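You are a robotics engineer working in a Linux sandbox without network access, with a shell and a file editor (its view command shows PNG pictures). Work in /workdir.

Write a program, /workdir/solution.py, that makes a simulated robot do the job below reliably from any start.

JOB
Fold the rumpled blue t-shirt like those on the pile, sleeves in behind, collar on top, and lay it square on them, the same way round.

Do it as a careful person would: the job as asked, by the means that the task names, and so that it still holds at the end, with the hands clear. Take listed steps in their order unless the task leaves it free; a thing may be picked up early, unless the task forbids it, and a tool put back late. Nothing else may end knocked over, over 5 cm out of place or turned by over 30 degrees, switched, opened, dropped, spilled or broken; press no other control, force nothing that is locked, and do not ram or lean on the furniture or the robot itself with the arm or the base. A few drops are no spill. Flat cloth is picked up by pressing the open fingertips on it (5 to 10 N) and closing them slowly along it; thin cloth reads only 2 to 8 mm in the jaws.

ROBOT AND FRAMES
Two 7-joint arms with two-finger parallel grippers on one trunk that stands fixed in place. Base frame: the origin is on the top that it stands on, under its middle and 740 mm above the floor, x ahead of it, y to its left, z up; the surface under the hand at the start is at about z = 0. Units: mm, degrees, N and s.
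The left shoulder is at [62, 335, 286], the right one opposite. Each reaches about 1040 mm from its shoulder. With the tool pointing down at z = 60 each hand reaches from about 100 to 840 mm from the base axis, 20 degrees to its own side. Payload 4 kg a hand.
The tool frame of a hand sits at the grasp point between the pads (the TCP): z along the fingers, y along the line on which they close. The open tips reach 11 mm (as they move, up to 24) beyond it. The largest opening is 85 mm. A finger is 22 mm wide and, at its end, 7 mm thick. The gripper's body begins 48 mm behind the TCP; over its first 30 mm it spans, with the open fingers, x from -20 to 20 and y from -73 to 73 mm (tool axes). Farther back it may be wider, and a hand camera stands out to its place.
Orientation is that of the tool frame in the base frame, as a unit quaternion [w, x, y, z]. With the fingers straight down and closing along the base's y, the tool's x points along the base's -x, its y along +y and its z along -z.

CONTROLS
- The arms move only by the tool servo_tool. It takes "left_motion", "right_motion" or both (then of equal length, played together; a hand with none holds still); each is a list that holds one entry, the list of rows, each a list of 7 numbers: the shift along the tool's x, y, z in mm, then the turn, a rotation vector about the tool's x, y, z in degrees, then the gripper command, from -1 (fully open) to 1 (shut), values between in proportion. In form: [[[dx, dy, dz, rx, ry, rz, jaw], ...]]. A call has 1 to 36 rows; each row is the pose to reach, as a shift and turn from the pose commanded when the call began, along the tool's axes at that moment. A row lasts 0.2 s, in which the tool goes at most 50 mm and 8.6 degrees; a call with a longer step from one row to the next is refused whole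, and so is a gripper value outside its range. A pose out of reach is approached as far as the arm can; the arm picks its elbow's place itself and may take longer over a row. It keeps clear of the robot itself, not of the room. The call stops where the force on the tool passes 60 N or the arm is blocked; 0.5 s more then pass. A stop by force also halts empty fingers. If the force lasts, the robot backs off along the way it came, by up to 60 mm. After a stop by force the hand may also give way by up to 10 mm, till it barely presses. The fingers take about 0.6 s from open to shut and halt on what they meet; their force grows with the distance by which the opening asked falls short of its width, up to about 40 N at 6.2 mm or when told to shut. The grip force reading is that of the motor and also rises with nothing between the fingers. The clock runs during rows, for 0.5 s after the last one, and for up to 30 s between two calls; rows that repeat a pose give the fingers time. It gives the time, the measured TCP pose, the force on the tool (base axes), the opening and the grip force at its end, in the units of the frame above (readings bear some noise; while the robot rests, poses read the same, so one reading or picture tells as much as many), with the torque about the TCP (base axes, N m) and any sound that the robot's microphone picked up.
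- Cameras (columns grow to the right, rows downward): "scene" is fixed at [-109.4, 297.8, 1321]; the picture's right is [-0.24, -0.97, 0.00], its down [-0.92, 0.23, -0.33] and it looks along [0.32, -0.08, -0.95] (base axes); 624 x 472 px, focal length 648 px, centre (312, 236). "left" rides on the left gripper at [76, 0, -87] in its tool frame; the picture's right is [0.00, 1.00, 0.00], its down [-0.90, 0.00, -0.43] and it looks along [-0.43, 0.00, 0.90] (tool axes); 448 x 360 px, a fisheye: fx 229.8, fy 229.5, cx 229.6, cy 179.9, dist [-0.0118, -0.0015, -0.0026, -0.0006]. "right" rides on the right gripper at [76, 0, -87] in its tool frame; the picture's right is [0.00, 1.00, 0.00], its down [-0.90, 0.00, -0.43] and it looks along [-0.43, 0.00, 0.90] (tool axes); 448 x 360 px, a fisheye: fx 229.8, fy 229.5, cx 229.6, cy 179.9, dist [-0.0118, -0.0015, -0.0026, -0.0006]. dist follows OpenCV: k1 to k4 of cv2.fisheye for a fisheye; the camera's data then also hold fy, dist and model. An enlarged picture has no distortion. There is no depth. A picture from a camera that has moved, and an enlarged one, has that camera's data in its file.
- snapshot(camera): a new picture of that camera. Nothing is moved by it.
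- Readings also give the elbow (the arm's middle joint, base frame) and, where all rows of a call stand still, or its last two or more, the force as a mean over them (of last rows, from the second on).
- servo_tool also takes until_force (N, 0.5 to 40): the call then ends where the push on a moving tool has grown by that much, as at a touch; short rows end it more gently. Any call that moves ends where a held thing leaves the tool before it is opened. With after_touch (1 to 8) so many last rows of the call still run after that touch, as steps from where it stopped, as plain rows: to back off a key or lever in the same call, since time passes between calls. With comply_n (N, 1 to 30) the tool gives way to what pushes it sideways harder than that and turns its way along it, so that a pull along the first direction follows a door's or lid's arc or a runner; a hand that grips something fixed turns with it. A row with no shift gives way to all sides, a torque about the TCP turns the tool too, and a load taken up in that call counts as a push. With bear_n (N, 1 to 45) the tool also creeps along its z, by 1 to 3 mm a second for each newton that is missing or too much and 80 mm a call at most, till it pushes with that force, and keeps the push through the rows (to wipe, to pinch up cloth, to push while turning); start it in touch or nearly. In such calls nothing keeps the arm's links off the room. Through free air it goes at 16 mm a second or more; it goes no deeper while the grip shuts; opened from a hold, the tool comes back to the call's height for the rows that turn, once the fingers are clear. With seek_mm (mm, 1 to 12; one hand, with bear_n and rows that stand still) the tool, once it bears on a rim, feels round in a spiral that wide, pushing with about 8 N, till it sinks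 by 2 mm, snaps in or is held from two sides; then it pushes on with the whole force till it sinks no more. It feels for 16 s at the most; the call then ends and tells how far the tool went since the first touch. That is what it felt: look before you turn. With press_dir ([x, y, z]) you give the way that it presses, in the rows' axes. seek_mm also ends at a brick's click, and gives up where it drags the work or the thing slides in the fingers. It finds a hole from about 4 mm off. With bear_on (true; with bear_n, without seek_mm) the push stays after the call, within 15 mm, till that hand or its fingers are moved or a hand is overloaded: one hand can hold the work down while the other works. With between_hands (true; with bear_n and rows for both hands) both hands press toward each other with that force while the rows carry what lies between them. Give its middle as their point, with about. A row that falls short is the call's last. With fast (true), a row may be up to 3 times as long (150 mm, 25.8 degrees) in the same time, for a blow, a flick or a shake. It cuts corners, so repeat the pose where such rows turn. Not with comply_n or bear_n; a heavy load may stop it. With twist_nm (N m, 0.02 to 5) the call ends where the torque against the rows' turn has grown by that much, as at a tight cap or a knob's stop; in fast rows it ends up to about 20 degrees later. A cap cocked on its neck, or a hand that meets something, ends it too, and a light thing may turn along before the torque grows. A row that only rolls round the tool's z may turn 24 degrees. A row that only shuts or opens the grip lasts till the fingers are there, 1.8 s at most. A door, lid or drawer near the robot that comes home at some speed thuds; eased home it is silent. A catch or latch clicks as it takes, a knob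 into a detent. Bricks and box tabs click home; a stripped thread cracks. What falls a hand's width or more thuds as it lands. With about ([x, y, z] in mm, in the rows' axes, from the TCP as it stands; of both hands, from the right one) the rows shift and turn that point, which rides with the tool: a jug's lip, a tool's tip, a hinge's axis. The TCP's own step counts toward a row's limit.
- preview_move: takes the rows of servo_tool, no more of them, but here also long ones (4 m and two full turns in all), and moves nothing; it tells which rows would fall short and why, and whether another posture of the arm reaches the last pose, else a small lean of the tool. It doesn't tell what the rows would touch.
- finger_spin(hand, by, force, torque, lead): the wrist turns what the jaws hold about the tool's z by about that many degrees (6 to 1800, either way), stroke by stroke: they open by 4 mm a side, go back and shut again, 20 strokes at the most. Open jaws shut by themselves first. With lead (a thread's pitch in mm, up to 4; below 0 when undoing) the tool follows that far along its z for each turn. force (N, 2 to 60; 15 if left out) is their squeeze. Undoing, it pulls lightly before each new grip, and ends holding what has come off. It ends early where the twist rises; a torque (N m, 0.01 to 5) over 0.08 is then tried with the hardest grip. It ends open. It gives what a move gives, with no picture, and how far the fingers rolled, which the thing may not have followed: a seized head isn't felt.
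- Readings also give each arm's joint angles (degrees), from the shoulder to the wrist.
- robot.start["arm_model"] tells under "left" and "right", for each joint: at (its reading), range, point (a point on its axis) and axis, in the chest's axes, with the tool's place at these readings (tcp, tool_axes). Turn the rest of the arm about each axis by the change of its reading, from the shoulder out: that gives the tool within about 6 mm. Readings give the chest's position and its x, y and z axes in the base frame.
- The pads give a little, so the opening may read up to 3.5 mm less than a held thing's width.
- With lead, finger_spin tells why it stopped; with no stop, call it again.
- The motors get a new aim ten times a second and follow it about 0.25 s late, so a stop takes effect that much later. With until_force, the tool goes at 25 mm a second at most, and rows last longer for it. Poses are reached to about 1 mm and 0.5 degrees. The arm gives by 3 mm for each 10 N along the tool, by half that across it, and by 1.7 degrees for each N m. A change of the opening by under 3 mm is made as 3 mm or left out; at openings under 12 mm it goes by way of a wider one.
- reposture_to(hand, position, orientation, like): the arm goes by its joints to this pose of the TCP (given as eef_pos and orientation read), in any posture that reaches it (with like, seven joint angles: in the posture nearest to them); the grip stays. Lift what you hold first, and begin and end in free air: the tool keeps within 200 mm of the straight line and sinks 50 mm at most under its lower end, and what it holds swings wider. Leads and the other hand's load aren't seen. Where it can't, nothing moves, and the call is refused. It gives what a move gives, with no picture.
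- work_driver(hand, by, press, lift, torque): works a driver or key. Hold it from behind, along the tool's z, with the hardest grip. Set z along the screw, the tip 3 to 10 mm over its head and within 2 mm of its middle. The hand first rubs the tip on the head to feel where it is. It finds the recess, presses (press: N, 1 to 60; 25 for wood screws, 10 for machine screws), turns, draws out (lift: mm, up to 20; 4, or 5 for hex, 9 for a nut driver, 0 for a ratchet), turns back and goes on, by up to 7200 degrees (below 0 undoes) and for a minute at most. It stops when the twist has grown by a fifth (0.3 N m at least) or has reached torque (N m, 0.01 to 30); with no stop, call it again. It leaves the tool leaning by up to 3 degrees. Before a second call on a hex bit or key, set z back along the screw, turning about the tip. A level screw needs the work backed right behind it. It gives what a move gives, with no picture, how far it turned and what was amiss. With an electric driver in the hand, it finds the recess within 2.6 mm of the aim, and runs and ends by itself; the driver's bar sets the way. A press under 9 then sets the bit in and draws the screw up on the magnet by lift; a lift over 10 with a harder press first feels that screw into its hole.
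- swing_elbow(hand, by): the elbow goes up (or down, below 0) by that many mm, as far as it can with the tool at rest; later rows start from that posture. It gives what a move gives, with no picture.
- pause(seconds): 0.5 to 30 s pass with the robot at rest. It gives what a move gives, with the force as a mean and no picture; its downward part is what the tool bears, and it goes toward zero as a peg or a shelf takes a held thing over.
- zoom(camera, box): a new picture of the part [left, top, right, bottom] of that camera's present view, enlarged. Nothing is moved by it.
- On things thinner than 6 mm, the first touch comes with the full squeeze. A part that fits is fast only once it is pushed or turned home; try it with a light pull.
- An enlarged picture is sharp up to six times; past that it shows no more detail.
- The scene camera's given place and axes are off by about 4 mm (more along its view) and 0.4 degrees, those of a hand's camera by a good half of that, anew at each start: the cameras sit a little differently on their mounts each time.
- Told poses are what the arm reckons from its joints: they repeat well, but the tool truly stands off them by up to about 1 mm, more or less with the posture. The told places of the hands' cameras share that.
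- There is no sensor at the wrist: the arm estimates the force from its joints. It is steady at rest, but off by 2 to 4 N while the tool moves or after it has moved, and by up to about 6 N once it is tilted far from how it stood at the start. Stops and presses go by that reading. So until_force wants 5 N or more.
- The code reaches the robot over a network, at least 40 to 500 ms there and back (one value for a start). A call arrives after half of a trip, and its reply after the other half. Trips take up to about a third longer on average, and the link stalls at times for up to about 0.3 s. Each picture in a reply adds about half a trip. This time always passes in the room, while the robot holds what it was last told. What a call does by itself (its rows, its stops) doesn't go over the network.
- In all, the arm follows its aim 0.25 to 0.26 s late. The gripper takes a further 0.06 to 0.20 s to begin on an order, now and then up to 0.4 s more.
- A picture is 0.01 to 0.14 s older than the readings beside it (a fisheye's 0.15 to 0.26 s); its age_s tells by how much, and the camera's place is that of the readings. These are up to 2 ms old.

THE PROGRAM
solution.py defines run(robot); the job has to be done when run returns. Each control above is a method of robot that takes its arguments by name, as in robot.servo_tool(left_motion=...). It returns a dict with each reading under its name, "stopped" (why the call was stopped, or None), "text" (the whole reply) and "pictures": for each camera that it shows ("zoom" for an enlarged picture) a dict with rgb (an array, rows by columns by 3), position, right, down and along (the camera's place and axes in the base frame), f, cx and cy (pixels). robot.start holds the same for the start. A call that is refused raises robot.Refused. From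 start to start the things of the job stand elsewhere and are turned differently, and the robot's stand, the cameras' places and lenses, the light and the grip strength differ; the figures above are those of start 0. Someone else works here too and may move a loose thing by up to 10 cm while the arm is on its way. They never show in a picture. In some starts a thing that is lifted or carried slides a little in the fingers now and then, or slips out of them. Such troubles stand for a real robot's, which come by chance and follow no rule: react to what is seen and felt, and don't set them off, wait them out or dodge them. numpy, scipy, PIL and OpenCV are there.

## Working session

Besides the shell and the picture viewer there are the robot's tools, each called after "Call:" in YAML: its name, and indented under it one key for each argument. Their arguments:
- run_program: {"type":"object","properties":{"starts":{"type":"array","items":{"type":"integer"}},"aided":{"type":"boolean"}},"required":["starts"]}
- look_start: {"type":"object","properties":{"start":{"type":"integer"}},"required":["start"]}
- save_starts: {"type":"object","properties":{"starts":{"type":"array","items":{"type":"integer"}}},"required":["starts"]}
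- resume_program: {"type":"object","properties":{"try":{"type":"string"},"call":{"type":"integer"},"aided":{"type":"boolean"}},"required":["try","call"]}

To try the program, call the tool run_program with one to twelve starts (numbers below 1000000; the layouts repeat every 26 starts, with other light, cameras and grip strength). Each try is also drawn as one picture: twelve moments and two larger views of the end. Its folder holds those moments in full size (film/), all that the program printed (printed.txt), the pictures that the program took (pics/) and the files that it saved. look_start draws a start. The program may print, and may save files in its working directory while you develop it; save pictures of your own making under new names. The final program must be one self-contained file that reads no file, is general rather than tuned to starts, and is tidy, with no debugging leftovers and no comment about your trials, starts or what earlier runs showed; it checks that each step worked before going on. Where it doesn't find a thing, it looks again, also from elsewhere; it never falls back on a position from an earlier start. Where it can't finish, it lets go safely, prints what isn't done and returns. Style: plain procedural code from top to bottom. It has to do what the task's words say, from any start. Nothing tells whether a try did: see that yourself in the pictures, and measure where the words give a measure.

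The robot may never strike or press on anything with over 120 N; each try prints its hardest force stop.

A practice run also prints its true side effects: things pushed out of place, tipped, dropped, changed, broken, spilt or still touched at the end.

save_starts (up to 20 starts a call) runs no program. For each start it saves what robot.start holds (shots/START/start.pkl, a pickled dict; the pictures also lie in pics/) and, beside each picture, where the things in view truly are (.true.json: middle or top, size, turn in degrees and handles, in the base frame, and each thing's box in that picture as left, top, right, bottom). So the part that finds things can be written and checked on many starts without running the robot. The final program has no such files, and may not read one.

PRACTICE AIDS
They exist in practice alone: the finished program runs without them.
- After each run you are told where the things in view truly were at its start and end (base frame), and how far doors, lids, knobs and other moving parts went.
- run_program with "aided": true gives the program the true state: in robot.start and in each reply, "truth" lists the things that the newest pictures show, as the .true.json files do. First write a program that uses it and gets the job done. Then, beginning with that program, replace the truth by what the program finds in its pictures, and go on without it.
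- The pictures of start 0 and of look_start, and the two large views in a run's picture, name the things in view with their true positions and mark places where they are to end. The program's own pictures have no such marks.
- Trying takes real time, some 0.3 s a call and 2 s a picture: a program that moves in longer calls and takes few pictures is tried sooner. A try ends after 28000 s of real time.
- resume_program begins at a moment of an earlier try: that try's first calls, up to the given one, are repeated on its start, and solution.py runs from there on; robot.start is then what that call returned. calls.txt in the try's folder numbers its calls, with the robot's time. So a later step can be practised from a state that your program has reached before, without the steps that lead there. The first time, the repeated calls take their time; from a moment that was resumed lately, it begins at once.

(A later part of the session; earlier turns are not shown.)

```bash
cd /workdir; cat src/5_job*; cat src/6_dev*
```

```text
# ------------------------------------------------------------------ the steps of the job

def glance(stands):
    """Pictures from hands at (degrees outward, radius, yaw outward)."""
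    move(leg({hand: aim(rig["base"][hand] + radius * turn(out * OUTWARD[hand]), LOOK_Z, yaw * OUTWARD[hand], OPEN, 0j)
              for hand, (out, radius, yaw) in stands.items()}, 100), leg({}, rows=2))
    return [photo(hand) for hand in stands]


def survey():
    """Find the table, the bench beside it, the pile and roughly the shirt."""
    unwind(0)
    pictures = []
    for out, radius in ((30, 380), (-15, 380), (75, 380), (160, 330)):
        if "pile" in world:
            break
        pictures += glance(dict.fromkeys(HANDS, (out, radius, out)))
        if out < 75:
            continue
        for hand in HANDS:
            if out < 90 and rig["dazzled"][OTHER[hand]] and not rig["dazzled"][hand]:
                pictures += glance({hand: (-65, 560, 0)})
        clear = [picture for picture in pictures if not glaring(picture)]
        views = [plan_view(picture, 0) for picture in (clear if len(clear) > 3 else pictures)]
        world["table"] = find_table(views)
        world["on_table"] = inside(world["table"], PLAN) > 0
        world["bench"] = find_bench([plan_view(picture, BENCH_Z) for picture in clear or pictures])
        log("table", fr(world["table"][0]), ri(world["table"][1:]), "bench", fr(world["bench"][0]), ri(world["bench"][1:]))  #dev
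        cloth = np.any([view["cloth"] for view in views], axis=0) & world["on_table"]
        printed = np.any([opened(view["print"], 3) for view in views], axis=0) & world["on_table"]
        for centre in patches(printed) + (patches(opened(cloth, 21)) if out > 90 else []):
            if "pile" not in world:
                locate_pile(centre)
    if "pile" not in world:
        raise RuntimeError("I can't find the pile")
    loose = opened(cloth & (inside(pile_box(), PLAN) < -40), 21)
    if not loose.any():
        raise RuntimeError("I can't find the shirt")
    return PLAN[loose]


def locate_pile(centre):
    for _ in range(2):
        frame = find_pile(view_of(centre + 230 * turn(np.arange(0, 360, 45)), PILE_Z - 5), centre)
        if frame:
            world["pile"] = frame
            if abs(pile_box()[0][0] - centre) < 60:
                return
            centre = pile_box()[0][0]


def ring(points, margin=30):
    """A few points round a set of points."""
    ways = turn(np.arange(0, 360, 30))
    return points[np.argmax((points / ways[:, None]).real, axis=1)] + margin * ways


def see_shirt(points):
    """A view of the loose shirt, which is expected at points, with its yoke and its chest where they show."""
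    for _ in range(3):
        view = find_shirt(view_of(ring(points)))
        if view["pile_moved"]:
            log("PILE MOVED")  #dev
            locate_pile(pile_box()[0][0])
            view = find_shirt(view)
        if not view["shirt"].any():
            points = PLAN[world["on_table"] & (PLAN.real > 50) & (room(PLAN) > 100)]
            continue
        view["yoke"], view["edges"] = find_yoke(view)
        view["chest"] = find_print(view, view["shirt"])
        if view["yoke"] or view["chest"]:
            points = place(view["yoke"], top_edge(np.linspace(-250, 250, 9))) if view["yoke"] else place(view["chest"], mesh([-200, -WAIST_LINE], [-230, 230]))
            if sample(view["seen"], points).all():
                break
            continue
        cut = ndimage.binary_dilation(view["shirt"]) & ~view["seen"] & world["on_table"]
        if cut.sum() * CELL < 200:
            break
        points = np.r_[PLAN[view["shirt"]], PLAN[cut] + 0.3 * (PLAN[cut] - PLAN[view["shirt"]].mean())]
    return view


def take_heap(view):
    """Take a heap by its top. Tells the hand."""
    eye = complex(*view["eye"][:2])
    centre = eye + 0.9 * (PLAN[view["shirt"]].mean() - eye)
    hand = min(HANDS, key=lambda h: strain(h, centre, 190) + 15 * (h == sleeve_hand()))
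    log("heap", hand, ri(centre))  #dev
    move(leg({hand: aim(centre, 240, heading(hand, centre), OPEN, 0j), OTHER[hand]: rest(OTHER[hand])}, 100),
         leg({hand: aim(z=130)}, 60), leg({hand: aim(z=72)}, 25), leg({hand: aim(gap=20)}, rows=2), leg({hand: aim(gap=SHUT)}))
    check_hold(hand)
    return hand


def corner_for(hand, view, target=None):
    """The cost and the place of pinching a corner of the shirt: near target, or else far out."""
    cloth = view["shirt"] | ~view["known"]
    depth = depth_in(cloth)
    rim = PLAN[view["shirt"] & (depth > 12) & (depth < 16)]
    if not len(rim):
        rim = PLAN[view["shirt"]]
    out = abs(rim - PLAN[view["shirt"]].mean())
    cost = 0.3 * (out.max() - out) if target is None else 1.5 * abs(rim - target)
    cost += 500 * sample(ndimage.uniform_filter(cloth.astype(np.float32), 45), rim)
    cost += 5 * crowding(rim, 25) + 3 * hindrance(rim, 15) + 2 * strain(hand, rim, 250, 750)
    cost += sum(3 * over(60, abs(rim - point)) for point in world["missed"][-3:])
    return cost.min(), rim[np.argmin(cost)]


def take_corner(view, hand, point):
    """Pinch the shirt at a point by its outline."""
    world["missed"].append(point)
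    move(leg({OTHER[hand]: rest(OTHER[hand])}, 100))
    pinch({hand: point}, {hand: any_closing(hand, point, 1j * (point - PLAN[view["shirt"]].mean()))})
    world["missed"].pop()


def trail(holder, top, first=()):
    """Hang the shirt from one hand and lay its lowest part on the table.

    Tells the tip of that tail, the way in which it was drawn, and the length that hung.
    """
    taker, run, sink = OTHER[holder], 430, 310

    def cost(frame):
        total = sum(crowding(place(frame, s), 120) for s in (30, 110, 190)) + crowding(place(frame, 300), 60) + crowding(place(frame, run), 20) / 2
        total = total + 3 * sum(strain(taker, place(frame, s), 300, 690) for s in (20, 190)) + sum(by_bench(place(frame, s), 90) for s in (0, run)) / 2
        total = total + 3 * sum(strain(holder, place(frame, s), 250, 720) for s in (0, run / 2, run))
        total = total + 3 * clash({taker: place(frame, 190), holder: place(frame, run)})
        return total + 0.1 * abs(place(frame, run) - rig["base"][holder]) + 0.1 * abs(frame[0] - rig["base"][taker]) + 0.03 * abs(frame[0] - spot(holder))

    frame, worst = best_frame(cost)
    log("trail", holder, fr(frame), "cost %.0f" % worst)  #dev
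    rig["busy"] = place(frame, np.array([0, run / 2, run]))
    _, stand = look(place(frame, mesh([-70, 260], [-110, 110])), hands=[taker])
    start = frame[0]
    legs = [*first, leg({holder: aim(z=max(rig["state"][holder][2], 200))}, 60),
            leg({holder: aim(start, min(top + 80, 800), heading(holder, start), lean=0j), taker: stand}, 80), leg({}, rows=2)]
    for _ in range(3):
        move(*legs, *[leg({holder: aim(place(frame, share * run), top - share * sink)}, 55) for share in (0, 0.25, 0.5, 0.75, 1)])
        check_hold(holder)
        points = local(frame, PLAN[find_shirt(plan_view(photo(taker)))["shirt"]])
        points = points[(abs(points.imag) < 200) & (points.real > -200)]
        landing = np.min(points.real, initial=run)
        length = top - landing * sink / run
        log("tail top %.0f landing %.0f" % (top, landing))  #dev
        if landing < -50 and top < 700:
            top = min(top + 250, 790)
        elif landing > 220:
            top = max(length + 50 if landing < 330 else top - 230, sink + 90)
        else:
            tip = points[np.argmin(points.real)]
            return place(frame, points[abs(points - tip) < 32].mean()), frame[1], length
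        legs = [leg({holder: aim(start, min(top + 60, 800))}, 80), leg({}, rows=2)]
    raise RuntimeError("no tail of the shirt shows on the table")


def tauten(grips, most):
    """Draw the hands apart till the cloth between them pulls. Tells the grips, as far apart as they then are."""
    span = abs(spot("left") - spot("right"))
    move(pair_leg(spanned(spots(), span + most), rig["state"]["left"][2], 5), until_force=6)
    check_hold(*HANDS)
    log("taut %.0f from %.0f, grips %.0f" % (abs(spot("left") - spot("right")) - 5, span, abs(grips["left"] - grips["right"])))  #dev
    return spanned(grips, abs(spot("left") - spot("right")) - 5)


def lift(shift, z):
    """Raise what both hands have pinched, toward the bulk of the cloth."""
    move(leg(both(z=60), 35), pair_leg({hand: spot(hand) + shift for hand in HANDS}, z, 60))
    check_hold(*HANDS)


def carry(*legs):
    """Move the hanging shirt and let it come to rest."""
    move(*legs, leg({}, rows=3))
    check_hold(*HANDS)
    photo("scene")  #dev


def laying(frame, grips, path):
    """Legs that take the grips through a path of (offset in the frame, z)."""
    return [pair_leg(placed(frame, grips, offset), z) for offset, z in path]


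def lay(legs):
    move(*legs, leg(both(gap=36), rows=2))
    draw_out(HANDS)


def plan_spread(half, sleeve):
    """Where to lay a shirt that hangs by a sleeve and a hem corner, so that its shoulders or its free sleeve can be taken.

    Tells the cost, the frame of the held line at the end, and each hand's side in it.
    """
    landmarks = np.array([-110 + 344j, -239 + 280j, -330 + 166j, -363 + 24j, -150 + 310j, -345 + 75j, -370 - 160j])

    def cost(frame, side):
        grips = apart(side * half)
        total = 1.5 * path_cost(frame, grips, [-SPREAD_RUN], [-180, 0])
        total = total + sum(overhang(point, 0) for point in placed(frame, grips).values())
        total = total + sum(2 * overhang(place(frame, point), most) for most, points in
                            ((-100, [0]), (0, [-200j, 200j]), (150, mesh([-380], [-250, 250])), (150, mesh([-SPREAD_RUN], [-130, 130]))) for point in points)
        total = total + swept_cost(frame, -SPREAD_RUN, 0, half, 85) + 120 * over(frame[1].real)
        for hand in HANDS:
            *neck, one, other, tip = (place(frame, point) for point in (landmarks if side * OUTWARD[hand] > 0 else landmarks.conj()))
            bad = sum(crowding(point, 45) for point in neck) + hindrance(one, 25) + hindrance(other, 25) + 2 * either_way(one, other, 280, 720)
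            bad = bad + V.get("tipw", 1) * (crowding(tip, 50) + by_bench(tip, 25))
            total = total + (1.0 if hand == sleeve else 0.15) * np.minimum(bad, 250 + 0.1 * bad)
        return total

    (frame, worst), side = min(((best_frame(lambda f: cost(f, side)), side) for side in (1, -1)), key=lambda option: option[0][1])
    return worst, frame, side


def spread(hang, sleeve):
    """Draw the shirt taut between the hands and lay it down. Tells the stage and where it lies."""
    worst, frame, side = plan_spread(hang / 2, sleeve)
    log("spread", sleeve, fr(frame), side, "cost %.0f" % worst); V["sleeve"] = sleeve  #dev
    slack, wider = (placed(frame, apart(side * span / 2), 170 - SPREAD_RUN) for span in (hang - 170, hang - 110))
    low = min(HANDS, key=lambda hand: rig["state"][hand][2])
    move(leg({low: aim(z=150)}, 60), leg({hand: aim(point, 560, heading(hand, point)) for hand, point in slack.items()}, 70, paired=True),
         pair_leg(wider, 560, 30))
    check_hold(*HANDS)
    grips = tauten(apart(side), 190)
    photo("scene")  #dev
    lay(laying(frame, grips, ((-SPREAD_RUN, 510), (5 - SPREAD_RUN, 470), (-SPREAD_RUN / 2, 255), (0, 40))))
    return "spread", place(frame, mesh([-420, -80], grips[sleeve].imag * np.array([1, -0.6])))


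def shake_out(holder, top, sleeve, at_end=False):
    """Pass the lowest point from hand to hand till a sleeve and the far corner of the hem are held, and lay the shirt out.

    The hand named sleeve is likely to get the sleeve. The first grip is kept only if it is at an end of the shirt.
    """
    first = ()
    for attempt in range(6):
        tip, way, length = trail(holder, top, first)
        taker = OTHER[holder]
        log("tip", ri(tip), "hang %.0f" % length)  #dev
        try:
            pinch({taker: tip}, {taker: any_closing(taker, tip, 1j * way)})
        except RuntimeError:
            let_go([taker])
            first = ()
            continue
        if length > 715 - 30 * over(attempt, 1) and holds(holder) and at_end:
            return spread(length, sleeve)
        first = [leg({holder: aim(gap=OPEN), taker: aim(z=70)}, rows=3),
                 leg({holder: aim(spot(holder) + 30 * way, max(rig["state"][holder][2] + 60, 330)), taker: aim(z=200)}, 70)]
        holder, top, at_end = taker, 790, True
    raise RuntimeError("the shirt doesn't hang out")


def shoulder_grips(view):
    """Where each hand takes a shoulder, on the table and in the frame of the shirt face up, and the cost of reaching there.

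    The farther out the shoulders are taken, the flatter the shirt hangs.
    """
    pattern, up = along_line(top_edge(np.arange(NECK_HALF, WIDE_GRIP + 2.0))), face_up(view, view["yoke"])
    at = np.flatnonzero(pattern.imag > 180)[::-3]
    on_table, in_frame = view["edges"][:, at] - 13 * view["yoke"][1], pattern[at] - 13
    single = 2 * crowding(on_table, 15) + hindrance(on_table, 5)
    options = []
    for hands in (HANDS, HANDS[::-1]):
        reach = pair_cost(dict(zip(hands, (on_table[0][:, None], on_table[1]))), 230, 770) + np.add.outer(*single)
        cost = reach - 0.5 * np.add.outer(in_frame.imag, in_frame.imag)
        i, j = np.unravel_index(np.argmin(cost), cost.shape)
        grips = dict(zip(hands, (in_frame[i].conj(), in_frame[j]) if up else (in_frame[i], in_frame[j].conj())))
        awkward = over(world["flat"][np.sign(grips["left"].imag)], 150)
        options.append((cost[i, j] + 0.25 * world["flat"][np.sign(grips["left"].imag)] + awkward,
                        dict(zip(hands, (on_table[0, i], on_table[1, j]))), grips, reach[i, j] + awkward))
    return min(options, key=lambda option: option[0])[1:]


def plan_flat(grips):
    """Where to lay the shirt flat from these grips, so that its chest shows and its waist can be taken.

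    Tells the cost, the frame and how far the hands travel. With little room, the hem stays crumpled below the waist.
    """
    def cost(frame, run):
        start = grips["left"].real - run
        total = 2 * path_cost(frame, grips, [-run], [-180, 0]) + 3 * sum(overhang(point, -10) for point in placed(frame, grips).values())
        total = total + np.minimum(*(2.5 * pinch_cost(placed(frame, apart(side * 205), -WAIST_LINE), frame[1], 20)
                                     + 0.3 * world["doubled"][side] for side in (1, -1)))
        total = total + 3 * sum(crowding(place(frame, p), 15) for p in mesh([-170, -235], [-100, 0, 100]))
        total = total + 0.5 * sum(crowding(place(frame, p), 15) for p in mesh([-300, -400], [-SHIRT_HALF, 0, SHIRT_HALF]))
        total = total + sum(overhang(place(frame, p), 90) for p in mesh([-60, start + 40], [-SHIRT_HALF, SHIRT_HALF]))
        total = total + sum(by_bench(place(frame, p), -50) for p in mesh([start - 20], [-SHIRT_HALF, 0, SHIRT_HALF]))
        total = total + 0.3 * pile_cost(frame, start, -90, SHIRT_HALF, 10) + swept_cost(frame, start - 40, -100, SHIRT_HALF, 55)
< truncated lines 290-324 >
...["left"].imag), abs(grips["left"] - grips["right"])
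    width, sleeve = NEAR_LINE + V.get("far", FAR_LINE), SLEEVE_HALF - V.get("far", FAR_LINE)
    ways = np.arange(width + 1)
    reach = {hand: ways[abs(place(pile, grips[hand] + ways * inward) - rig["base"][hand]) < 1040].max(initial=0) for hand in HANDS}
    short = max(min(reach.values()), width - sleeve)

    def at(way, z, step=35):
        return pair_leg(spanned({hand: place(pile, grips[hand] + min(way, reach[hand]) * inward) for hand in HANDS}, span), PILE_Z + z, step)

    path = [(way, 2 * width - 27 - way) for way in sorted({width - sleeve, short, width})] + [(short, short - 27)] * int(short < width)
    return ([pair_leg(gate, width + sleeve + 30) for gate in gates(placed(pile, grips, NEAR_LINE * inward))] + [at(width - sleeve, width + sleeve + 25, 40)],
            [at(*point) for point in path + [(NARROW / 2 + 15, 40), (NARROW / 2, 25)]])


def weigh_side(side, collar_hand):
    """The cost of laying the shirt on the pile by that side fold and with that hand at the collar."""
    grips = side_grips(side, collar_hand)
    legs, ends = sum(to_pile(world["pile"], grips), []), placed(world["pile"], grips)
    now = {hand: np.nan_to_num(goal) for hand, goal in legs[0][0].items()}
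    for hand, point in spots(now).items():
        now[hand][3] = heading(hand, point) + wrist_turn(hand, point, 1j * (spots(now)["left"] - spots(now)["right"]), spin_to(spots(now), ends)[hand])
    paths, worst = rows_of(now, legs[1:])
    radii = np.array([abs(ends[hand] - rig["base"][hand]) for hand in HANDS])
    lean = sum(np.hypot(*paths[hand][-1, 5:]) for hand in HANDS)
    return worst + clash(spots(now)) + 0.4 * lean + (over(radii, 900) + 0.08 * over(radii, 600)).sum()


def side_options(frame, margin=0):
    """For each side fold and each hand at the collar: the cost of carrying from frame to the pile."""
    costs = {}
    for option, cost in world["sides"].items():
        start, end = placed(frame, side_grips(*option)), placed(world["pile"], side_grips(*option))
        for hand, spin in spin_to(start, end).items():
            cost = cost + over(abs(wrist_turn(hand, start[hand], 1j * frame[1], spin) + spin), 150)
        costs[option] = cost + pinch_cost(start, 1j * frame[1], margin) + 0.3 * over(abs(swing(start, end)), 90)
    return costs


def waist_grips(frame, edges):
    """Where each hand takes the flat shirt on the line of the fold, and the cost of reaching there."""
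    across = edges[:, None] - np.arange(SHIRT_HALF - WIDE_GRIP, 110, 8)
    in_frame = 1j * across * [[1], [-1]]
    on_table = place(frame, in_frame - WAIST_LINE)
    options = []
    for hands in (HANDS, HANDS[::-1]):
        reach = pinch_cost(dict(zip(hands, (on_table[0][:, None], on_table[1]))), frame[1], 0)
        cost = reach - 0.4 * np.add.outer(*across) + 0.25 * world["doubled"][OUTWARD[hands[0]]]
        best = np.unravel_index(np.argmin(cost), cost.shape)
        options.append((cost[best], dict(zip(hands, on_table[[0, 1], best])), dict(zip(hands, in_frame[[0, 1], best])), reach[best]))
    return min(options, key=lambda option: option[0])[1:]


def plan_doubled(grips):
    """Where to lay the doubled shirt from these grips, so that a side fold can be taken."""
    def cost(frame):
        total = path_cost(frame, grips, [70], [-100, -210, 25 - WAIST_LINE])
        total = total + 2.5 * np.minimum.reduce(list(side_options(frame, 20).values()))
        total = total + sum(crowding(place(frame, p), 35) for p in mesh([-150, -220, -FOLD_LENGTH], [-100, 100]))
        total = total + 0.3 * sum(crowding(place(frame, p), 20) for p in (73j, -73j, *mesh([-90, -230, -FOLD_LENGTH], [-SHIRT_HALF, SHIRT_HALF])))
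        total = total + 0.5 * pile_cost(frame, -FOLD_LENGTH, -20, SHIRT_HALF, 20)
        total = total + sum(overhang(place(frame, p), 70) for p in mesh([70, -FOLD_LENGTH], [-SHIRT_HALF, SHIRT_HALF]))
        return total + swept_cost(frame, -FOLD_LENGTH, 50, SHIRT_HALF, 55) + 0.1 * swept_cost(frame, -290, -100, SLEEVE_HALF, 50)

    return best_frame(cost)


def fold_length(frame, points, grips):
    """Hang the flat shirt by its waist and lay it down doubled, with its hem behind."""
    goal, worst = plan_doubled(grips)
    hang = WAIST_LINE - NARROW / 2
    log("length fold", fr(frame), ri(list(points.values())), ri(list(grips.values())), "to", fr(goal), "cost %.0f" % worst)  #dev
    pinch(points, dict.fromkeys(HANDS, frame[1]), goals=placed(goal, grips, -hang))
    lift(0, hang + 70)
    grips = tauten(grips, 40)
    carry(pair_leg(placed(goal, grips, 65), hang + 90, 55))
    lay(laying(goal, grips, ((70, hang + 35), (-hang / 2, hang / 2 - 15), (15 - hang, 25), (-hang, 20))))
    world["laid"] = goal  #dev
    return "doubled", place(goal, mesh([20, -FOLD_LENGTH - 20], [-280, 280]))


def fold_sides(frame, length):
    """Hang the doubled shirt by one side fold and lay it on the pile with both sides behind."""
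    locate_pile(pile_box()[0][0])
    costs = side_options(frame)
    side, collar_hand = min(costs, key=costs.get)
    grips = side_grips(side, collar_hand, length)
    pile = place(world["pile"], (length - FOLD_LENGTH) / 2 + V.get("along", 3)), world["pile"][1]
    log("side fold", fr(frame), side, collar_hand, "cost %.0f" % min(costs.values()), ri(list(placed(frame, grips).values())), "to", fr(pile), ri(list(placed(pile, grips).values())))  #dev
    pinch(placed(frame, grips), dict.fromkeys(HANDS, 1j * frame[1]), goals=placed(pile, grips))
    lift(-200j * side * frame[1], NEAR_LINE + SLEEVE_HALF + 40)
    grips = tauten(grips, 24)
    rig["gates"] = gates(placed(pile, grips, -1j * side * NEAR_LINE))
    there, down = to_pile(pile, grips)
    carry(*there)
    lay(down)
    return "piled", None


def put_down():
    """Lower whatever is held to a free part of the table and let go. Tells where."""
    free = PLAN[::8, ::8].ravel()
    centre = free[np.argmin(crowding(free, 260) + sum(strain(hand, free, 300, 650) for hand in HANDS))]
    for attempt in range(4):
        try:
            if attempt or max(inside(world["bench"], point) for point in spots().values()) > -BENCH_GAP:
                move(leg({hand: aim(spot(hand) + 40 * unit(centre - spot(hand)), rig["state"][hand][2] + 40) for hand in HANDS}, 20))
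            come_back()
            for hand in sorted(HANDS, key=lambda hand: (holds(hand), rig["state"][hand][2])):
                if holds(hand) and not holds(OTHER[hand]):
                    move(leg({hand: aim(z=max(rig["state"][hand][2], 700))}))
                    move(leg({OTHER[hand]: rest(OTHER[hand])}, 80), leg({hand: aim(centre, 760, heading(hand, centre), lean=0j)}, 60),
                         leg({}, rows=3), leg({hand: aim(z=120)}, 60))
                let_go([hand], NARROW)
            break
        except RuntimeError as trouble:
            print("Stopped while putting the shirt down:", trouble)
    return centre + mesh([-250, 250], [-250, 250])


def start_over(stage, view):
    """Take the shirt up where the shaking has the best chance, and shake it out.

    A sleeve tip is best, with the hand from which the later steps go well; then a corner of the hem; then any corner.
    """
    cap("again")  #dev
    points = PLAN[view["shirt"]]
    if world.pop("heap", False) and len(points) * CELL ** 2 < HEAP_AREA and abs(points - points.mean()).max() < 230:
        holder = take_heap(view)
        return shake_out(holder, 520, OTHER[holder])
    options = []
    for (end, side), hand in product([(None, 1)] + ([] if stage == "doubled" else find_ends(view)), HANDS):
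        cost, point = corner_for(hand, view, end)
        at_end, sleeve = end is not None and abs(point - end) < 70, hand if side else OTHER[hand]
        cost += world["spread"][sleeve] + (320 if not at_end else min(world["flat"][side * OUTWARD[hand]], 200) if side else 150)
        options.append((cost, hand, point, sleeve, at_end))
        log("   option", hand, end is not None and ri(end), side, ri(point), at_end, int(cost))  #dev
    _, hand, point, sleeve, at_end = min(options, key=lambda option: option[0])
    log("corner", hand, ri(point), "sleeve", sleeve, at_end)  #dev
    take_corner(view, hand, point)
    return shake_out(hand, 790, sleeve, at_end)


def next_step(stage, view):
    """Do the next step of the folding if the shirt lies right for it. Tells the new stage and where the shirt then lies, or None."""
    yoke, chest = view["yoke"], view["chest"]
    laid = world.pop("laid", None)  #dev
    if laid: log("expected", stage, fr(laid), *[f and (ri(local(laid, f[0])), round(bearing(f[1] / laid[1]))) for f in (yoke, chest)])  #dev
    if chest and yoke and abs(chest[0] - yoke[0]) < 15:
        chest = (chest[0] + yoke[0]) / 2, unit(chest[1] + yoke[1])
    if stage == "doubled" and (chest or yoke and face_up(view, yoke)):
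        frame = chest or yoke
        length, skew = cross_fold(view, frame) or (FOLD_LENGTH, 0)
        sides = side_edges(view, frame, 300)
        log("lengths %.0f skew %.1f" % (length, skew), ri(sides))  #dev
        if abs(length - FOLD_LENGTH) < V.get("tol", 15) and abs(skew) < V.get("skew", 4) and sides.min() > V.get("side2", 200):
            return fold_sides((frame[0], frame[1] * turn(skew / 2)), length)
    if stage == "flat" and chest:
        sides = side_edges(view, chest, WAIST_LINE)
        points, grips, cost = waist_grips(chest, sides)
        log("waist", ri(sides), "cost %.0f" % cost)  #dev
        if sides.min() > V.get("side1", 188) and sides.sum() > 430 and cost < 80:
            cap("l1")  #dev
            return fold_length(chest, points, grips)
    if stage != "doubled" and yoke and shoulders_clear(view):
        points, grips, cost = shoulder_grips(view)
        log("shoulders cost %.0f" % cost, np.sign(grips["left"].imag))  #dev
        if cost < 90:
            cap("flat")  #dev
            return lay_flat(view, points, grips)
    return None


def take_off_pile():
    """Take the shirt that lies on the pile by a place in easy reach, near a shoulder. Tells the hand."""
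    points = place(world["pile"], mesh(np.arange(-60, -330, -20), np.arange(-100, 101, 20)))
    costs = {hand: strain(hand, points) + 0.1 * abs(points - place(world["pile"], -70 + 100j)) + 30 * (hand != sleeve_hand()) for hand in HANDS}
    hand = min(HANDS, key=lambda h: costs[h].min())
    point = points[np.argmin(costs[hand])]
    log("off pile", hand, ri(point))  #dev
    move(leg({OTHER[hand]: rest(OTHER[hand])}, 100))
    pinch({hand: point}, {hand: any_closing(hand, point, world["pile"][1])}, PILE_Z + 12)
    move(leg({hand: aim(z=790)}, 50))
    return hand


def lies_square():
    """Whether the folded shirt lies square on the pile, with nothing sticking out."""
    points = place(pile_box()[0], mesh([-220, 220], [-180, 180]))
    for shift in (0, 150j, -150j):
        view = view_of(points + shift * world["pile"][1], PILE_Z + 17)
        chest = find_print(view, inside(pile_box(), PLAN) > -40)
        if chest:
            break
    photo("scene")  #dev
    farthest, most = past_pile(view)
    log("final", chest and (ri(local(world["pile"], chest[0])), round(bearing(chest[1] / world["pile"][1]), 1)), "past %.0f sticks %.0f" % (farthest, most))  #dev
    hand = min(HANDS, key=lambda h: abs(spot(h) - complex(*view["eye"][:2])))  #dev
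    c, r, _ = pixels(photo(hand), points, PILE_Z + 15)  #dev
    rig["robot"].zoom(camera=hand, box=[max(0, int(c.min())), max(0, int(r.min())), min(447, int(c.max())), min(359, int(r.max()))])  #dev
    rig["n"] += 1; log(" ", rig["n"], "zoom", hand)  #dev
    return bool(chest) and abs(chest[0] - world["pile"][0]) < 22 and abs(bearing(chest[1] / world["pile"][1])) < 5 and farthest < 26 and most < 16


def cap(name):  #dev
    if time.time() - rig["t0"] > V.get("cap_" + name, 1e9): raise TimeoutError("CAP")  #dev


def extra(costs):
    return {option: cost - min(costs.values()) for option, cost in costs.items()}


def weigh_hands():
    """What it costs extra to hold which side with which hand in each step, with the pile where it is."""
    world["spread"] = extra({hand: plan_spread(380, hand)[0] + 40 * (hand == "right") for hand in HANDS})
    world["sides"] = extra({(side, hand): 12 * weigh_side(side, hand) for side in (1, -1) for hand in HANDS})
    world["doubled"] = extra({side: plan_doubled(apart(side * WIDE_GRIP))[1] for side in (1, -1)})
    world["flat"] = extra({side: plan_flat(apart(side * 218, -92))[0] for side in (1, -1)})
    log("weighed", *[{k: int(v) for k, v in world[d].items()} for d in ("spread", "sides", "doubled", "flat")])  #dev


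def sleeve_hand():
    return min(HANDS, key=world["spread"].get)


def job():
    """Tells what isn't done, or None."""
    stage, points = "rumpled", survey()
    weigh_hands()
    while True:
        late = rig["reading"]["t"] > TIME_LIMIT
        try:
            if stage == "piled":
                come_back()
                if lies_square():
                    return None
                if late:
                    return "the shirt is on the pile, but doesn't lie neatly."
                cap("redo")  #dev
                stage, holder = "rumpled", take_off_pile()
                stage, points = shake_out(holder, 790, holder)
            view = see_shirt(points)
            photo("scene")  #dev
            if not view["shirt"].any():
                return "I can't find the shirt."
            unwind(20)
            result = next_step(stage, view)
            if late and not result:
                return "the shirt isn't folded; it lies on the table."
            stage, points = result or start_over(stage, view)
        except RuntimeError as trouble:
            log("TROUBLE", trouble)  #dev
            print("Starting again:", trouble)
            stage, points = "piled" if stage == "piled" else "rumpled", put_down()
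            if late:
                return "I was stopped and have let go of the shirt."


def run(robot):
    rig.update(robot=robot, reading=robot.start, state={}, sent={}, base={}, gates=[], dazzled=dict.fromkeys(HANDS, False))
    rig.update(t0=time.time(), n=0); world.clear(); variants(robot)  #dev
    world.update(heap=True, missed=[])
    for hand in HANDS:
        base = np.add(robot.start["arm_model"][hand]["point"][0], robot.start["chest position"])
        rig["base"][hand], rig["state"][hand] = complex(*base[:2]), aim(yaw=0, gap=OPEN)
        resync(hand)
    try:
        undone = job()
    except RuntimeError as trouble:
        undone = "the shirt isn't folded: %s." % trouble
    except Exception:  #dev
        log(traceback.format_exc()); undone = "EXC " + traceback.format_exc()[-100:]  #dev
    print("Not done: " + undone if undone else "The shirt lies folded on the pile.")


def variants(robot):  #dev
    V.update({'cap_again': 3000})  #dev
    p = robot.start["pictures"]["scene"]["position"]  #dev
    V.update({}.get((round(float(p[0])), round(float(p[1]))), {})); log(V)  #dev
```

```bash
cd /workdir; sed -n 215,262p src/5_job.py; cat tools/mock.py; cat tools/lanes.py tools/ed.py tools/lg.sh
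```

```text
def spread(hang, sleeve):
    """Draw the shirt taut between the hands and lay it down. Tells the stage and where it lies."""
    worst, frame, side = plan_spread(hang / 2, sleeve)
    log("spread", sleeve, fr(frame), side, "cost %.0f" % worst); V["sleeve"] = sleeve  #dev
    slack, wider = (placed(frame, apart(side * span / 2), 170 - SPREAD_RUN) for span in (hang - 170, hang - 110))
    low = min(HANDS, key=lambda hand: rig["state"][hand][2])
    move(leg({low: aim(z=150)}, 60), leg({hand: aim(point, 560, heading(hand, point)) for hand, point in slack.items()}, 70, paired=True),
         pair_leg(wider, 560, 30))
    check_hold(*HANDS)
    grips = tauten(apart(side), 190)
    photo("scene")  #dev
    lay(laying(frame, grips, ((-SPREAD_RUN, 510), (5 - SPREAD_RUN, 470), (-SPREAD_RUN / 2, 255), (0, 40))))
    return "spread", place(frame, mesh([-420, -80], grips[sleeve].imag * np.array([1, -0.6])))


def shake_out(holder, top, sleeve, at_end=False):
    """Pass the lowest point from hand to hand till a sleeve and the far corner of the hem are held, and lay the shirt out.

    The hand named sleeve is likely to get the sleeve. The first grip is kept only if it is at an end of the shirt.
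    """
    first = ()
    for attempt in range(6):
        tip, way, length = trail(holder, top, first)
        taker = OTHER[holder]
        log("tip", ri(tip), "hang %.0f" % length)  #dev
        try:
            pinch({taker: tip}, {taker: any_closing(taker, tip, 1j * way)})
        except RuntimeError:
            let_go([taker])
            first = ()
            continue
        if length > 715 - 30 * over(attempt, 1) and holds(holder) and at_end:
            return spread(length, sleeve)
        first = [leg({holder: aim(gap=OPEN), taker: aim(z=70)}, rows=3),
                 leg({holder: aim(spot(holder) + 30 * way, max(rig["state"][holder][2] + 60, 330)), taker: aim(z=200)}, 70)]
        holder, top, at_end = taker, 790, True
    raise RuntimeError("the shirt doesn't hang out")


def shoulder_grips(view):
    """Where each hand takes a shoulder, on the table and in the frame of the shirt face up, and the cost of reaching there.

    The farther out the shoulders are taken, the flatter the shirt hangs.
    """
    pattern, up = along_line(top_edge(np.arange(NECK_HALF, WIDE_GRIP + 2.0))), face_up(view, view["yoke"])
    at = np.flatnonzero(pattern.imag > 180)[::-3]
    on_table, in_frame = view["edges"][:, at] - 13 * view["yoke"][1], pattern[at] - 13
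    single = 2 * crowding(on_table, 15) + hindrance(on_table, 5)
# rough stand-in for the robot: single-layer cloth without self contact, kinematic arms, flat rendering
import sys,os,pickle,json,time,numpy as np,cv2,mujoco
sys.path[:0]=['/workdir/tools','/workdir']
from scipy.spatial.transform import Rotation as Rot
from cloth import pattern
from kin import Arm
from geo import project
H=('left','right'); LAY=json.load(open('/workdir/tools/layouts.json')); LAY['10']['c']=[290,-180]
for i,p in {0:[[-200,-200],-135],3:[[-195,-205],-140],9:[[-260,-215],-135],14:[[-220,-200],-130],21:[[-200,200],-45],24:[[-200,190],-50],5:[[145,-620],-90],23:[[90,-600],-92]}.items():
    if not LAY[str(i)]['pile']: LAY[str(i)]['pile']=p
if os.path.exists('/workdir/tools/piles.json'):
    for i,p in json.load(open('/workdir/tools/piles.json')).items(): LAY[i]['pile']=p
def bench(i):
    i%=26; L=LAY[str(i)]; n=np.exp(1j*np.radians(180 if i in(2,4,10,17) else -45 if i in(0,3,9,14) else 0 if i in(5,15,23) else -135 if i in(21,24) else 45))
    return (complex(*L['c'])+n*(768+365j),n),400,415
def inb(b,p):
    q=(p-b[0][0])/b[0][1]; return np.minimum(b[1]-abs(q.real),b[2]-abs(q.imag))
def seg(a,b,c,d):
    t=np.linspace(0,1,9)[:,None]; return np.linalg.norm((a+t*(b-a))[:,None]-(c+t*(d-c))[None],axis=-1).min()
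class Refused(Exception): pass
class Robot:
    Refused=Refused
    def __init__(s,i,young=1.2e4):
        s.start=pickle.load(open(f'/workdir/shots/{i%26}/start.pkl','rb')); s.r=dict(s.start); s.L=L=LAY[str(i%26)]; s.rng=np.random.default_rng(i); s.film=[]; s.warn=[]; s.b=bench(i)
        s.P,s.T=pattern(33); n=s.n=len(s.P); pc,py=L['pile']; s.pc=complex(*pc); s.pd=np.exp(1j*np.radians(py+90)); s.tc=complex(*L['c']); s.td=np.exp(1j*np.radians(L['a']))
        q=(s.P[:,0]+1j*(s.P[:,1]-330))*np.exp(2j*np.pi*s.rng.random())+complex(*L['heap'])
        bodies=''.join(f'<body name="b{k}" pos="{q[k].real/1e3} {q[k].imag/1e3} 0.05"><joint type="slide" axis="1 0 0"/><joint type="slide" axis="0 1 0"/><joint type="slide" axis="0 0 1"/><geom size="0.004" mass="{0.16/n}" contype="0" conaffinity="1" friction="0.6" solref="0.01 1"/></body>' for k in range(n))
        s.m=m=mujoco.MjModel.from_xml_string(f'''<mujoco><size memory="60M"/><option timestep="0.005" solver="CG" iterations="30" tolerance="1e-5" jacobian="sparse"/>
<worldbody><geom type="plane" size="3 3 .1" friction="0.6" conaffinity="0"/><geom type="box" size=".186 .143 .039" pos="{pc[0]/1e3} {pc[1]/1e3} 0" euler="0 0 {py+90}" friction="0.6" conaffinity="0"/>{bodies}</worldbody>
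<deformable><flex name="c" dim="2" radius="0.002" body="{' '.join(f'b{k}' for k in range(n))}" vertex="{' '.join(['0']*3*n)}" element="{' '.join(map(str,s.T.ravel()))}"><contact contype="0" conaffinity="0" selfcollide="none" internal="false"/>
<elasticity young="{young}" poisson="0" thickness="0.006" elastic2d="bend"/></flex></deformable><equality><flex flex="c" solref="0.01 1" solimp="0.97 0.99 0.001"/></equality></mujoco>''')
        s.d=mujoco.MjData(m); m.dof_damping[:]=0.16/n*4; s.x0=np.c_[q.real,q.imag,q.real*0+50]; s.pins={h:{} for h in H}; s.layer=np.zeros(n); s.clock=0; s.M0=m.dof_M0.copy()
        s.arm={h:Arm(s.start,h) for h in H}; s.q={h:np.array(s.start[h+'_joint angles'],float) for h in H}; s.gap={h:85 for h in H}
        s.pose={h:(np.array(s.r[h+'_eef_pos'],float),Rot.from_quat(np.roll(s.r[h+'_orientation'],-1))) for h in H}
        k=int(np.argmin(np.linalg.norm(s.P-[s.rng.normal()*50,330+s.rng.normal()*50],axis=1))); s.pins['left']={k:np.zeros(3)}; s.mass(); hp=np.array(L['heap'],float)
        for z,tt,j in((550,2,0),(550,1,0),(250,1.2,25),(130,.6,25),(20,.6,0)): s.step({'left':np.r_[hp+s.rng.normal(size=2)*j,z]},tt)
        s.pins['left']={}; s.mass(); s.step({},0.6); x=s.X(); s.d.qpos[:]+=np.tile(np.r_[hp-(x[:,:2].max(0)+x[:,:2].min(0))/2,0],n)/1e3; s.heap=True
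    def X(s): return s.x0+s.d.qpos.reshape(-1,3)*1e3
    def mass(s):
        s.m.dof_M0[:]=s.M0; s.m.dof_armature[:]=0
        for h in H:
            for k in s.pins[h]: s.m.dof_M0[3*k:3*k+3]=100; s.m.dof_armature[3*k:3*k+3]=100
    def floor(s,p):
        q=(p[...,0]+1j*p[...,1]-s.pc)/s.pd; return 39.*((abs(q.real)<186)&(abs(q.imag)<143))
    def step(s,tips,T):
        N=int(round(T/0.005)); x=s.X(); idx=[];v=[]
        for h,p in tips.items():
            for k,o in s.pins[h].items(): idx.append(k); v.append((p+o-x[k])/1e3/T)
        if idx: s.frozen=False
        if getattr(s,'frozen',0): return
        if not idx and abs(s.d.qvel).max()<0.01 and s.clock: return
        for j in range(N):
            if idx: s.d.qvel.reshape(-1,3)[idx]=v
            mujoco.mj_step(s.m,s.d)
        s.clock+=1; x=s.X(); h=x[:,2]-s.floor(x); s.layer=np.where(h>14,s.clock+h/50,s.layer)
    def tip(s,h): return s.pose[h][0]+s.pose[h][1].apply([0,0,24])
    def grip(s,h,g):
        if g>1 and s.pins[h]:
            s.pins[h]={}; s.mass()
            if getattr(s,'taut',None) is not None and not any(s.pins.values()) and os.environ.get('IDEAL'):
                a,b=[complex(*s.tip(k)[:2]) for k in H]; mid=(a+b)/2; u=(a-b)/abs(a-b); n=1j*u*np.sign(((s.taut-mid)/(1j*u)).real)
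                sg=1 if s.rng.random()<.7 else -1; import solution; sg=1 if solution.V.get('sleeve')=='left' else -1; Q=(s.P[:,0]*(1 if s.rng.random()<.5 else -1)+1j*s.P[:,1]-(-349+189j))/(.784+.621j); z=mid+sg*u*(379-Q.real)+n*(abs(Q.imag)-80)
                x=np.c_[z.real,z.imag,z.real*0]; x[:,2]=s.floor(x)+5; s.d.qpos[:]=((x-s.x0)/1e3).ravel(); s.d.qvel[:]=0; s.layer=s.clock+(Q.imag>0)*1.; s.frozen=True
            if not any(s.pins.values()): s.taut=None
        if g<1<s.gap[h]:
            p=s.tip(h); x=s.X(); e=s.pose[h][1].inv().apply(x-p); dist=np.hypot(e[:,0],e[:,1]*0.7); ok=np.where((dist<27)&(abs(x[:,2]-p[2])<(90 if s.heap else 30)))[0]
            if len(ok):
                if s.heap: ok=[ok[np.argmax(s.layer[ok])]]; s.heap=False
                pick=[]
                for k in sorted(ok,key=lambda k:dist[k]):
                    if all(np.linalg.norm(s.P[k]-s.P[j])>70 for j in pick): pick.append(k)
                s.pins[h]={k:np.r_[(x[k]-p)[:2],0] for k in pick}; s.mass(); s.say('grip',h,[s.P[k].round().tolist() for k in pick])
        s.gap[h]=g
    def say(s,*a): print('   MOCK',*a,file=open('log.txt','a'))
    def check(s,hs):
        W={}; pts={}
        for h in H:
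            if h in hs:
                s.q[h],e=s.arm[h].ik(s.pose[h][0],s.pose[h][1].as_matrix(),s.q[h],it=12,margin=1); W['ik '+h]=(-e*300,-8)
            p,R,P,A=s.arm[h].fk(s.q[h]); pts[h]=[P[1],P[3],P[5],s.tip(h)]
            W['mast '+h]=(min(seg(a,b,np.array([25,0,0.]),np.array([-238,0,1000.])) for a,b in zip(pts[h],pts[h][1:])),72)
            e=s.pose[h][0]+s.pose[h][1].apply([[0,45,0],[0,-45,0],[0,70,-65],[0,-70,-65],[98,25,-87],[98,-25,-87],[-45,0,-130],[45,0,-130]]); W['bench '+h]=(-np.minimum(inb(s.b,e@[1,1j,0]),160-e[:,2]).max(),8)
        W['arms']=(min(seg(a,b,c,d) for a,b in zip(pts['left'],pts['left'][1:]) for c,d in zip(pts['right'],pts['right'][1:])),108)
        x=s.X(); q=(x[:,0]+1j*x[:,1]-s.tc)/s.td; W['off table']=(-(((abs(q.real)>600)|(abs(q.imag)>350))&(x[:,2]<15)).mean()*100,-12)
        W['cloth on bench']=(-np.where(x[:,2]<180,inb(s.b,x@[1,1j,0]),-99).max(),-15); W['cloth over things']=(-np.where(x[:,2]<420,inb(s.b,x@[1,1j,0]),-99).max(),-70)
        for k,(v,lim) in W.items():
            if v<lim: s.w[k]=min(s.w.get(k,1e9),round(v))
    def reply(s,dt,stopped=None):
        s.r['t']=round(s.r['t']+dt,1); s.r['stopped']=stopped; s.r['text']=''
        for h in H:
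            s.r[h+'_eef_pos']=s.pose[h][0].tolist(); s.r[h+'_orientation']=np.roll(s.pose[h][1].as_quat(),1).tolist(); s.r[h+'_joint angles']=s.q[h].tolist()
            s.r[h+'_opening']=5.0 if s.pins[h] else round(s.gap[h],1)
        return dict(s.r)
    def servo_tool(s,fast=False,bear_n=None,until_force=None,**kw):
        rows={h:np.array(kw[h+'_motion'][0]) for h in H if h+'_motion' in kw}; k=3 if fast else 1; s.w={}; stopped=None
        assert not(fast and bear_n) and len({len(r) for r in rows.values()})==1
        for h,r in rows.items():
            assert 0<len(r)<=36 and np.isfinite(r).all(); a=np.vstack([np.zeros(7),r]); R=Rot.from_rotvec(a[:,3:6],degrees=True)
            if np.linalg.norm(np.diff(a[:,:3],axis=0),axis=1).max()>50*k or np.degrees((R[:-1].inv()*R[1:]).magnitude()).max()>8.6*k: s.say('STEP TOO LONG'); raise Refused('step')
        if bear_n:
            for h in rows: p=s.tip(h); s.pose[h][0][2]+=s.floor(p)+3-p[2]
        p0=dict(s.pose)
        for i in range(len(r)):
            for h in rows: s.pose[h]=(p0[h][0]+p0[h][1].apply(rows[h][i,:3]),p0[h][1]*Rot.from_rotvec(rows[h][i,3:6],degrees=True))
            s.step({h:s.tip(h) for h in H},0.2)
            for h in rows: s.grip(h,(1-rows[h][i,6])*42.5)
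            s.check(rows)
            if all(s.pins.values()):
                x=s.X(); e=max(np.linalg.norm(x[a]-x[b])-np.linalg.norm(s.P[a]-s.P[b]) for a in s.pins['left'] for b in s.pins['right'])
                if e>0 and until_force: stopped='touch'; break
                if e>25: s.w['overstretch']=round(e)
        s.step({h:s.tip(h) for h in H},0.6)
        if until_force and np.linalg.norm(s.tip('left')-s.tip('right'))>570: s.taut=complex(*(s.tip('left')+s.tip('right'))[:2])/2
        if s.w: s.say('WARN',s.w); s.warn.append(s.w)
        return s.reply(0.2*(i+1)+0.8+(1.8 if bear_n else 0),stopped)
    def pause(s,seconds): s.step({h:s.tip(h) for h in H},seconds); return s.reply(seconds)
    def reposture_to(s,hand,position,orientation,like=None):
        s.pose[hand]=(np.array(position),Rot.from_quat(np.roll(orientation,-1))); s.q[hand]=s.arm[hand].ik(position,s.pose[hand][1].as_matrix(),like)[0]; return s.reply(8)
    def render(s,p,shape):
        c,r=np.meshgrid(np.arange(shape[1])-p['cx'],np.arange(shape[0])-p['cy']); rr=np.hypot(c,r)/p['f']+1e-9
        th=rr*(1+0.0135*rr*rr) if 'model' in p else np.arctan(rr); k=np.sin(th)/rr/p['f']
        D=(c*k)[...,None]*p['right']+(r*k)[...,None]*p['down']+np.cos(th)[...,None]*p['along']
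        def hit(z): t=(z-p['position'][2])/np.minimum(D[...,2],-1e-3); return complex(*p['position'][:2])+t*(D[...,0]+1j*D[...,1])
        im=np.full((*shape,3),(110,105,100),np.uint8); g=hit(0); q=(g-s.tc)/s.td; im[(abs(q.real)<600)&(abs(q.imag)<350)]=(200,195,170)
        for b in(0,-70,60+330j,60-330j): im[abs(g-b)<46]=(60,62,70) if abs(b)<100 else (225,225,225)
        for z in(5,20,35):
            q=(hit(z)-s.pc)/s.pd-186; a=abs(q.imag); im[(q.real>-372)&(a<143)&(q.real<-np.where(a<73,25*(1-(a/73)**2),.473*(a-73)))]=(75,100,155) if z>30 else (50,65,110)
        im[(abs(q.real+185)<20)&(a<100)]=(225,220,215); im[(abs(q.real+228)<10)&(a<100)]=(150,125,105)
        d=inb(s.b,hit(160)); im[d>0]=(140,140,145); im[(d>0)&(inb((s.b[0],400,315),hit(160))>0)]=(205,170,120)
        x=s.X(); uv=project(p,x); L=s.layer[s.T].mean(1)
        for t in s.T[np.argsort(L)]:
            if abs(uv[t]).max()>1500 or np.ptp(uv[t],axis=0).max()>200: continue
            nrm=np.cross(x[t[1]]-x[t[0]],x[t[2]]-x[t[0]]); up=nrm@(p['position']-x[t[0]])>0; m=s.P[t].mean(0); sh=0.7+0.3*abs(nrm[2])/np.linalg.norm(nrm)
            col=np.array((70,90,140) if up else (60,85,130))*sh
            cv2.fillConvexPoly(im,np.int32(uv[t]*16),col.tolist(),8,4)
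            if up and abs(m[0])<130 and 120<m[1]<250:
                A=cv2.getAffineTransform(np.float32(s.P[t]),np.float32(uv[t]))
                for y0,y1,c in((156,196,(225,220,215)),(201,207,(190,150,100)),(216,230,(150,125,105))):
                    ar,pl=cv2.intersectConvexConvex(np.float32(s.P[t]),np.float32([[-99,y0],[99,y0],[99,y1],[-99,y1]]))
                    if ar>0: cv2.fillConvexPoly(im,np.int32((pl[:,0]@A[:,:2].T+A[:,2])*16),c,8,4)
        return im
    def zoom(s,camera,box): pass
    def snapshot(s,camera):
        if camera=='scene':
            p=dict(position=np.array([200,-100,3000.]),right=np.array([0,-1.,0]),down=np.array([-1.,0,0]),along=np.array([0,0,-1.]),f=600,cx=150,cy=140); im=p['rgb']=s.render(p,(280,300)); im=im[:,:,::-1].copy()
            for h in H: cv2.polylines(im,[np.int32(project(p,np.array([[60,330 if h=='left' else -330,0],s.tip(h)])))],False,(0,0,255) if s.pins[h] else (0,200,0))
            s.film.append(im)
        else:
            x,R=s.pose[camera]; p=dict(s.start['pictures'][camera],position=x+R.apply([76,0,-87]),right=R.apply([0,1,0]),down=R.apply([-.9027,0,-.4302]),along=R.apply([-.4302,0,.9027])); p['rgb']=s.render(p,(360,448))
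        s.reply(0.3); return {'pictures':{camera:p}}
def one(i):
    import importlib,solution; importlib.reload(solution); d=f'/tmp/mock/{i}'; os.makedirs(d,exist_ok=True); os.chdir(d); open('log.txt','w'); t=time.time()
    def variants(robot): solution.V.update(tol=25,skew=7)
    def cap(name):
        if name=='redo' or solution.rig['reading']['t']>float(os.environ.get('CAP',500)): raise TimeoutError('CAP')
    solution.variants=variants; solution.cap=cap
    r=Robot(i); solution.run(r); r.snapshot('scene')
    from mont import mont
    mont(r.film,8,'film.png'); x=r.X(); q=(x[:,0]+1j*x[:,1]-r.pc)/r.pd; W={}
    for w in r.warn:
        for k,v in w.items(): W[k]=min(W.get(k,1e9),v)
    L=open('log.txt').read()
    return f"{i} t={r.r['t']} real={time.time()-t:.0f} along {q.real.min()+186:.0f} {q.real.max()-186:.0f} across {q.imag.min()+143:.0f} {q.imag.max()-143:.0f} spread {L.count('spread')} flat {L.count('lay flat')} L1 {L.count('length fold')} L2 {L.count('side fold')} trouble {L.count('TROUBLE')} {W}"
if __name__=='__main__':
    from multiprocessing import Pool
    with Pool(2) as p:
        for r in p.imap(one,[int(a) for a in sys.argv[1:]]): print(r,flush=True)
# writes src/6_dev.py from a dict start -> variant
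import pickle,sys
def write(base,lanes):
    T={}
    for i,v in lanes.items():
        p=pickle.load(open(f'/workdir/shots/{i}/start.pkl','rb'))['pictures']['scene']['position']; T[(round(float(p[0])),round(float(p[1])))]=v
    assert len(T)==len(lanes)
    open('/workdir/src/6_dev.py','w').write(f'''

def variants(robot):  #dev
    V.update({base!r})  #dev
    p = robot.start["pictures"]["scene"]["position"]  #dev
    V.update({T!r}.get((round(float(p[0])), round(float(p[1]))), {{}})); log(V)  #dev
''')
H,M,SEE,P,J=['/workdir/src/'+x for x in('1_head.py','2_move.py','3_see.py','4_plan.py','5_job.py')]
def sub(f,a,b,n=1):
    s=open(f).read(); assert s.count(a)>=1,(f,a); assert n!=1 or s.count(a)==1,(f,a,s.count(a)); open(f,'w').write(s.replace(a,b))
def cut(f,a,b,new):
    s=open(f).read(); i=s.index(a); j=s.index(b,i+1) if b else len(s); open(f,'w').write(s[:i]+new+s[j:])
#!/bin/sh
r=$1; shift
for s in "$@"; do echo "=== $s"; grep -v "^  [0-9]* \(t \|snap\|zoom\)" /workdir/runs/${r}_start$s/log.txt | grep -v "^pile\|^ends\|^table\|^tail\|^{\|^Traceback\|^  File\|^    \|^trail\|^weighed\|^run\|^Timeout\|^$" | grep -v "OFF.*\[\]\|as was asked" | uniq | cut -c1-170; done
```

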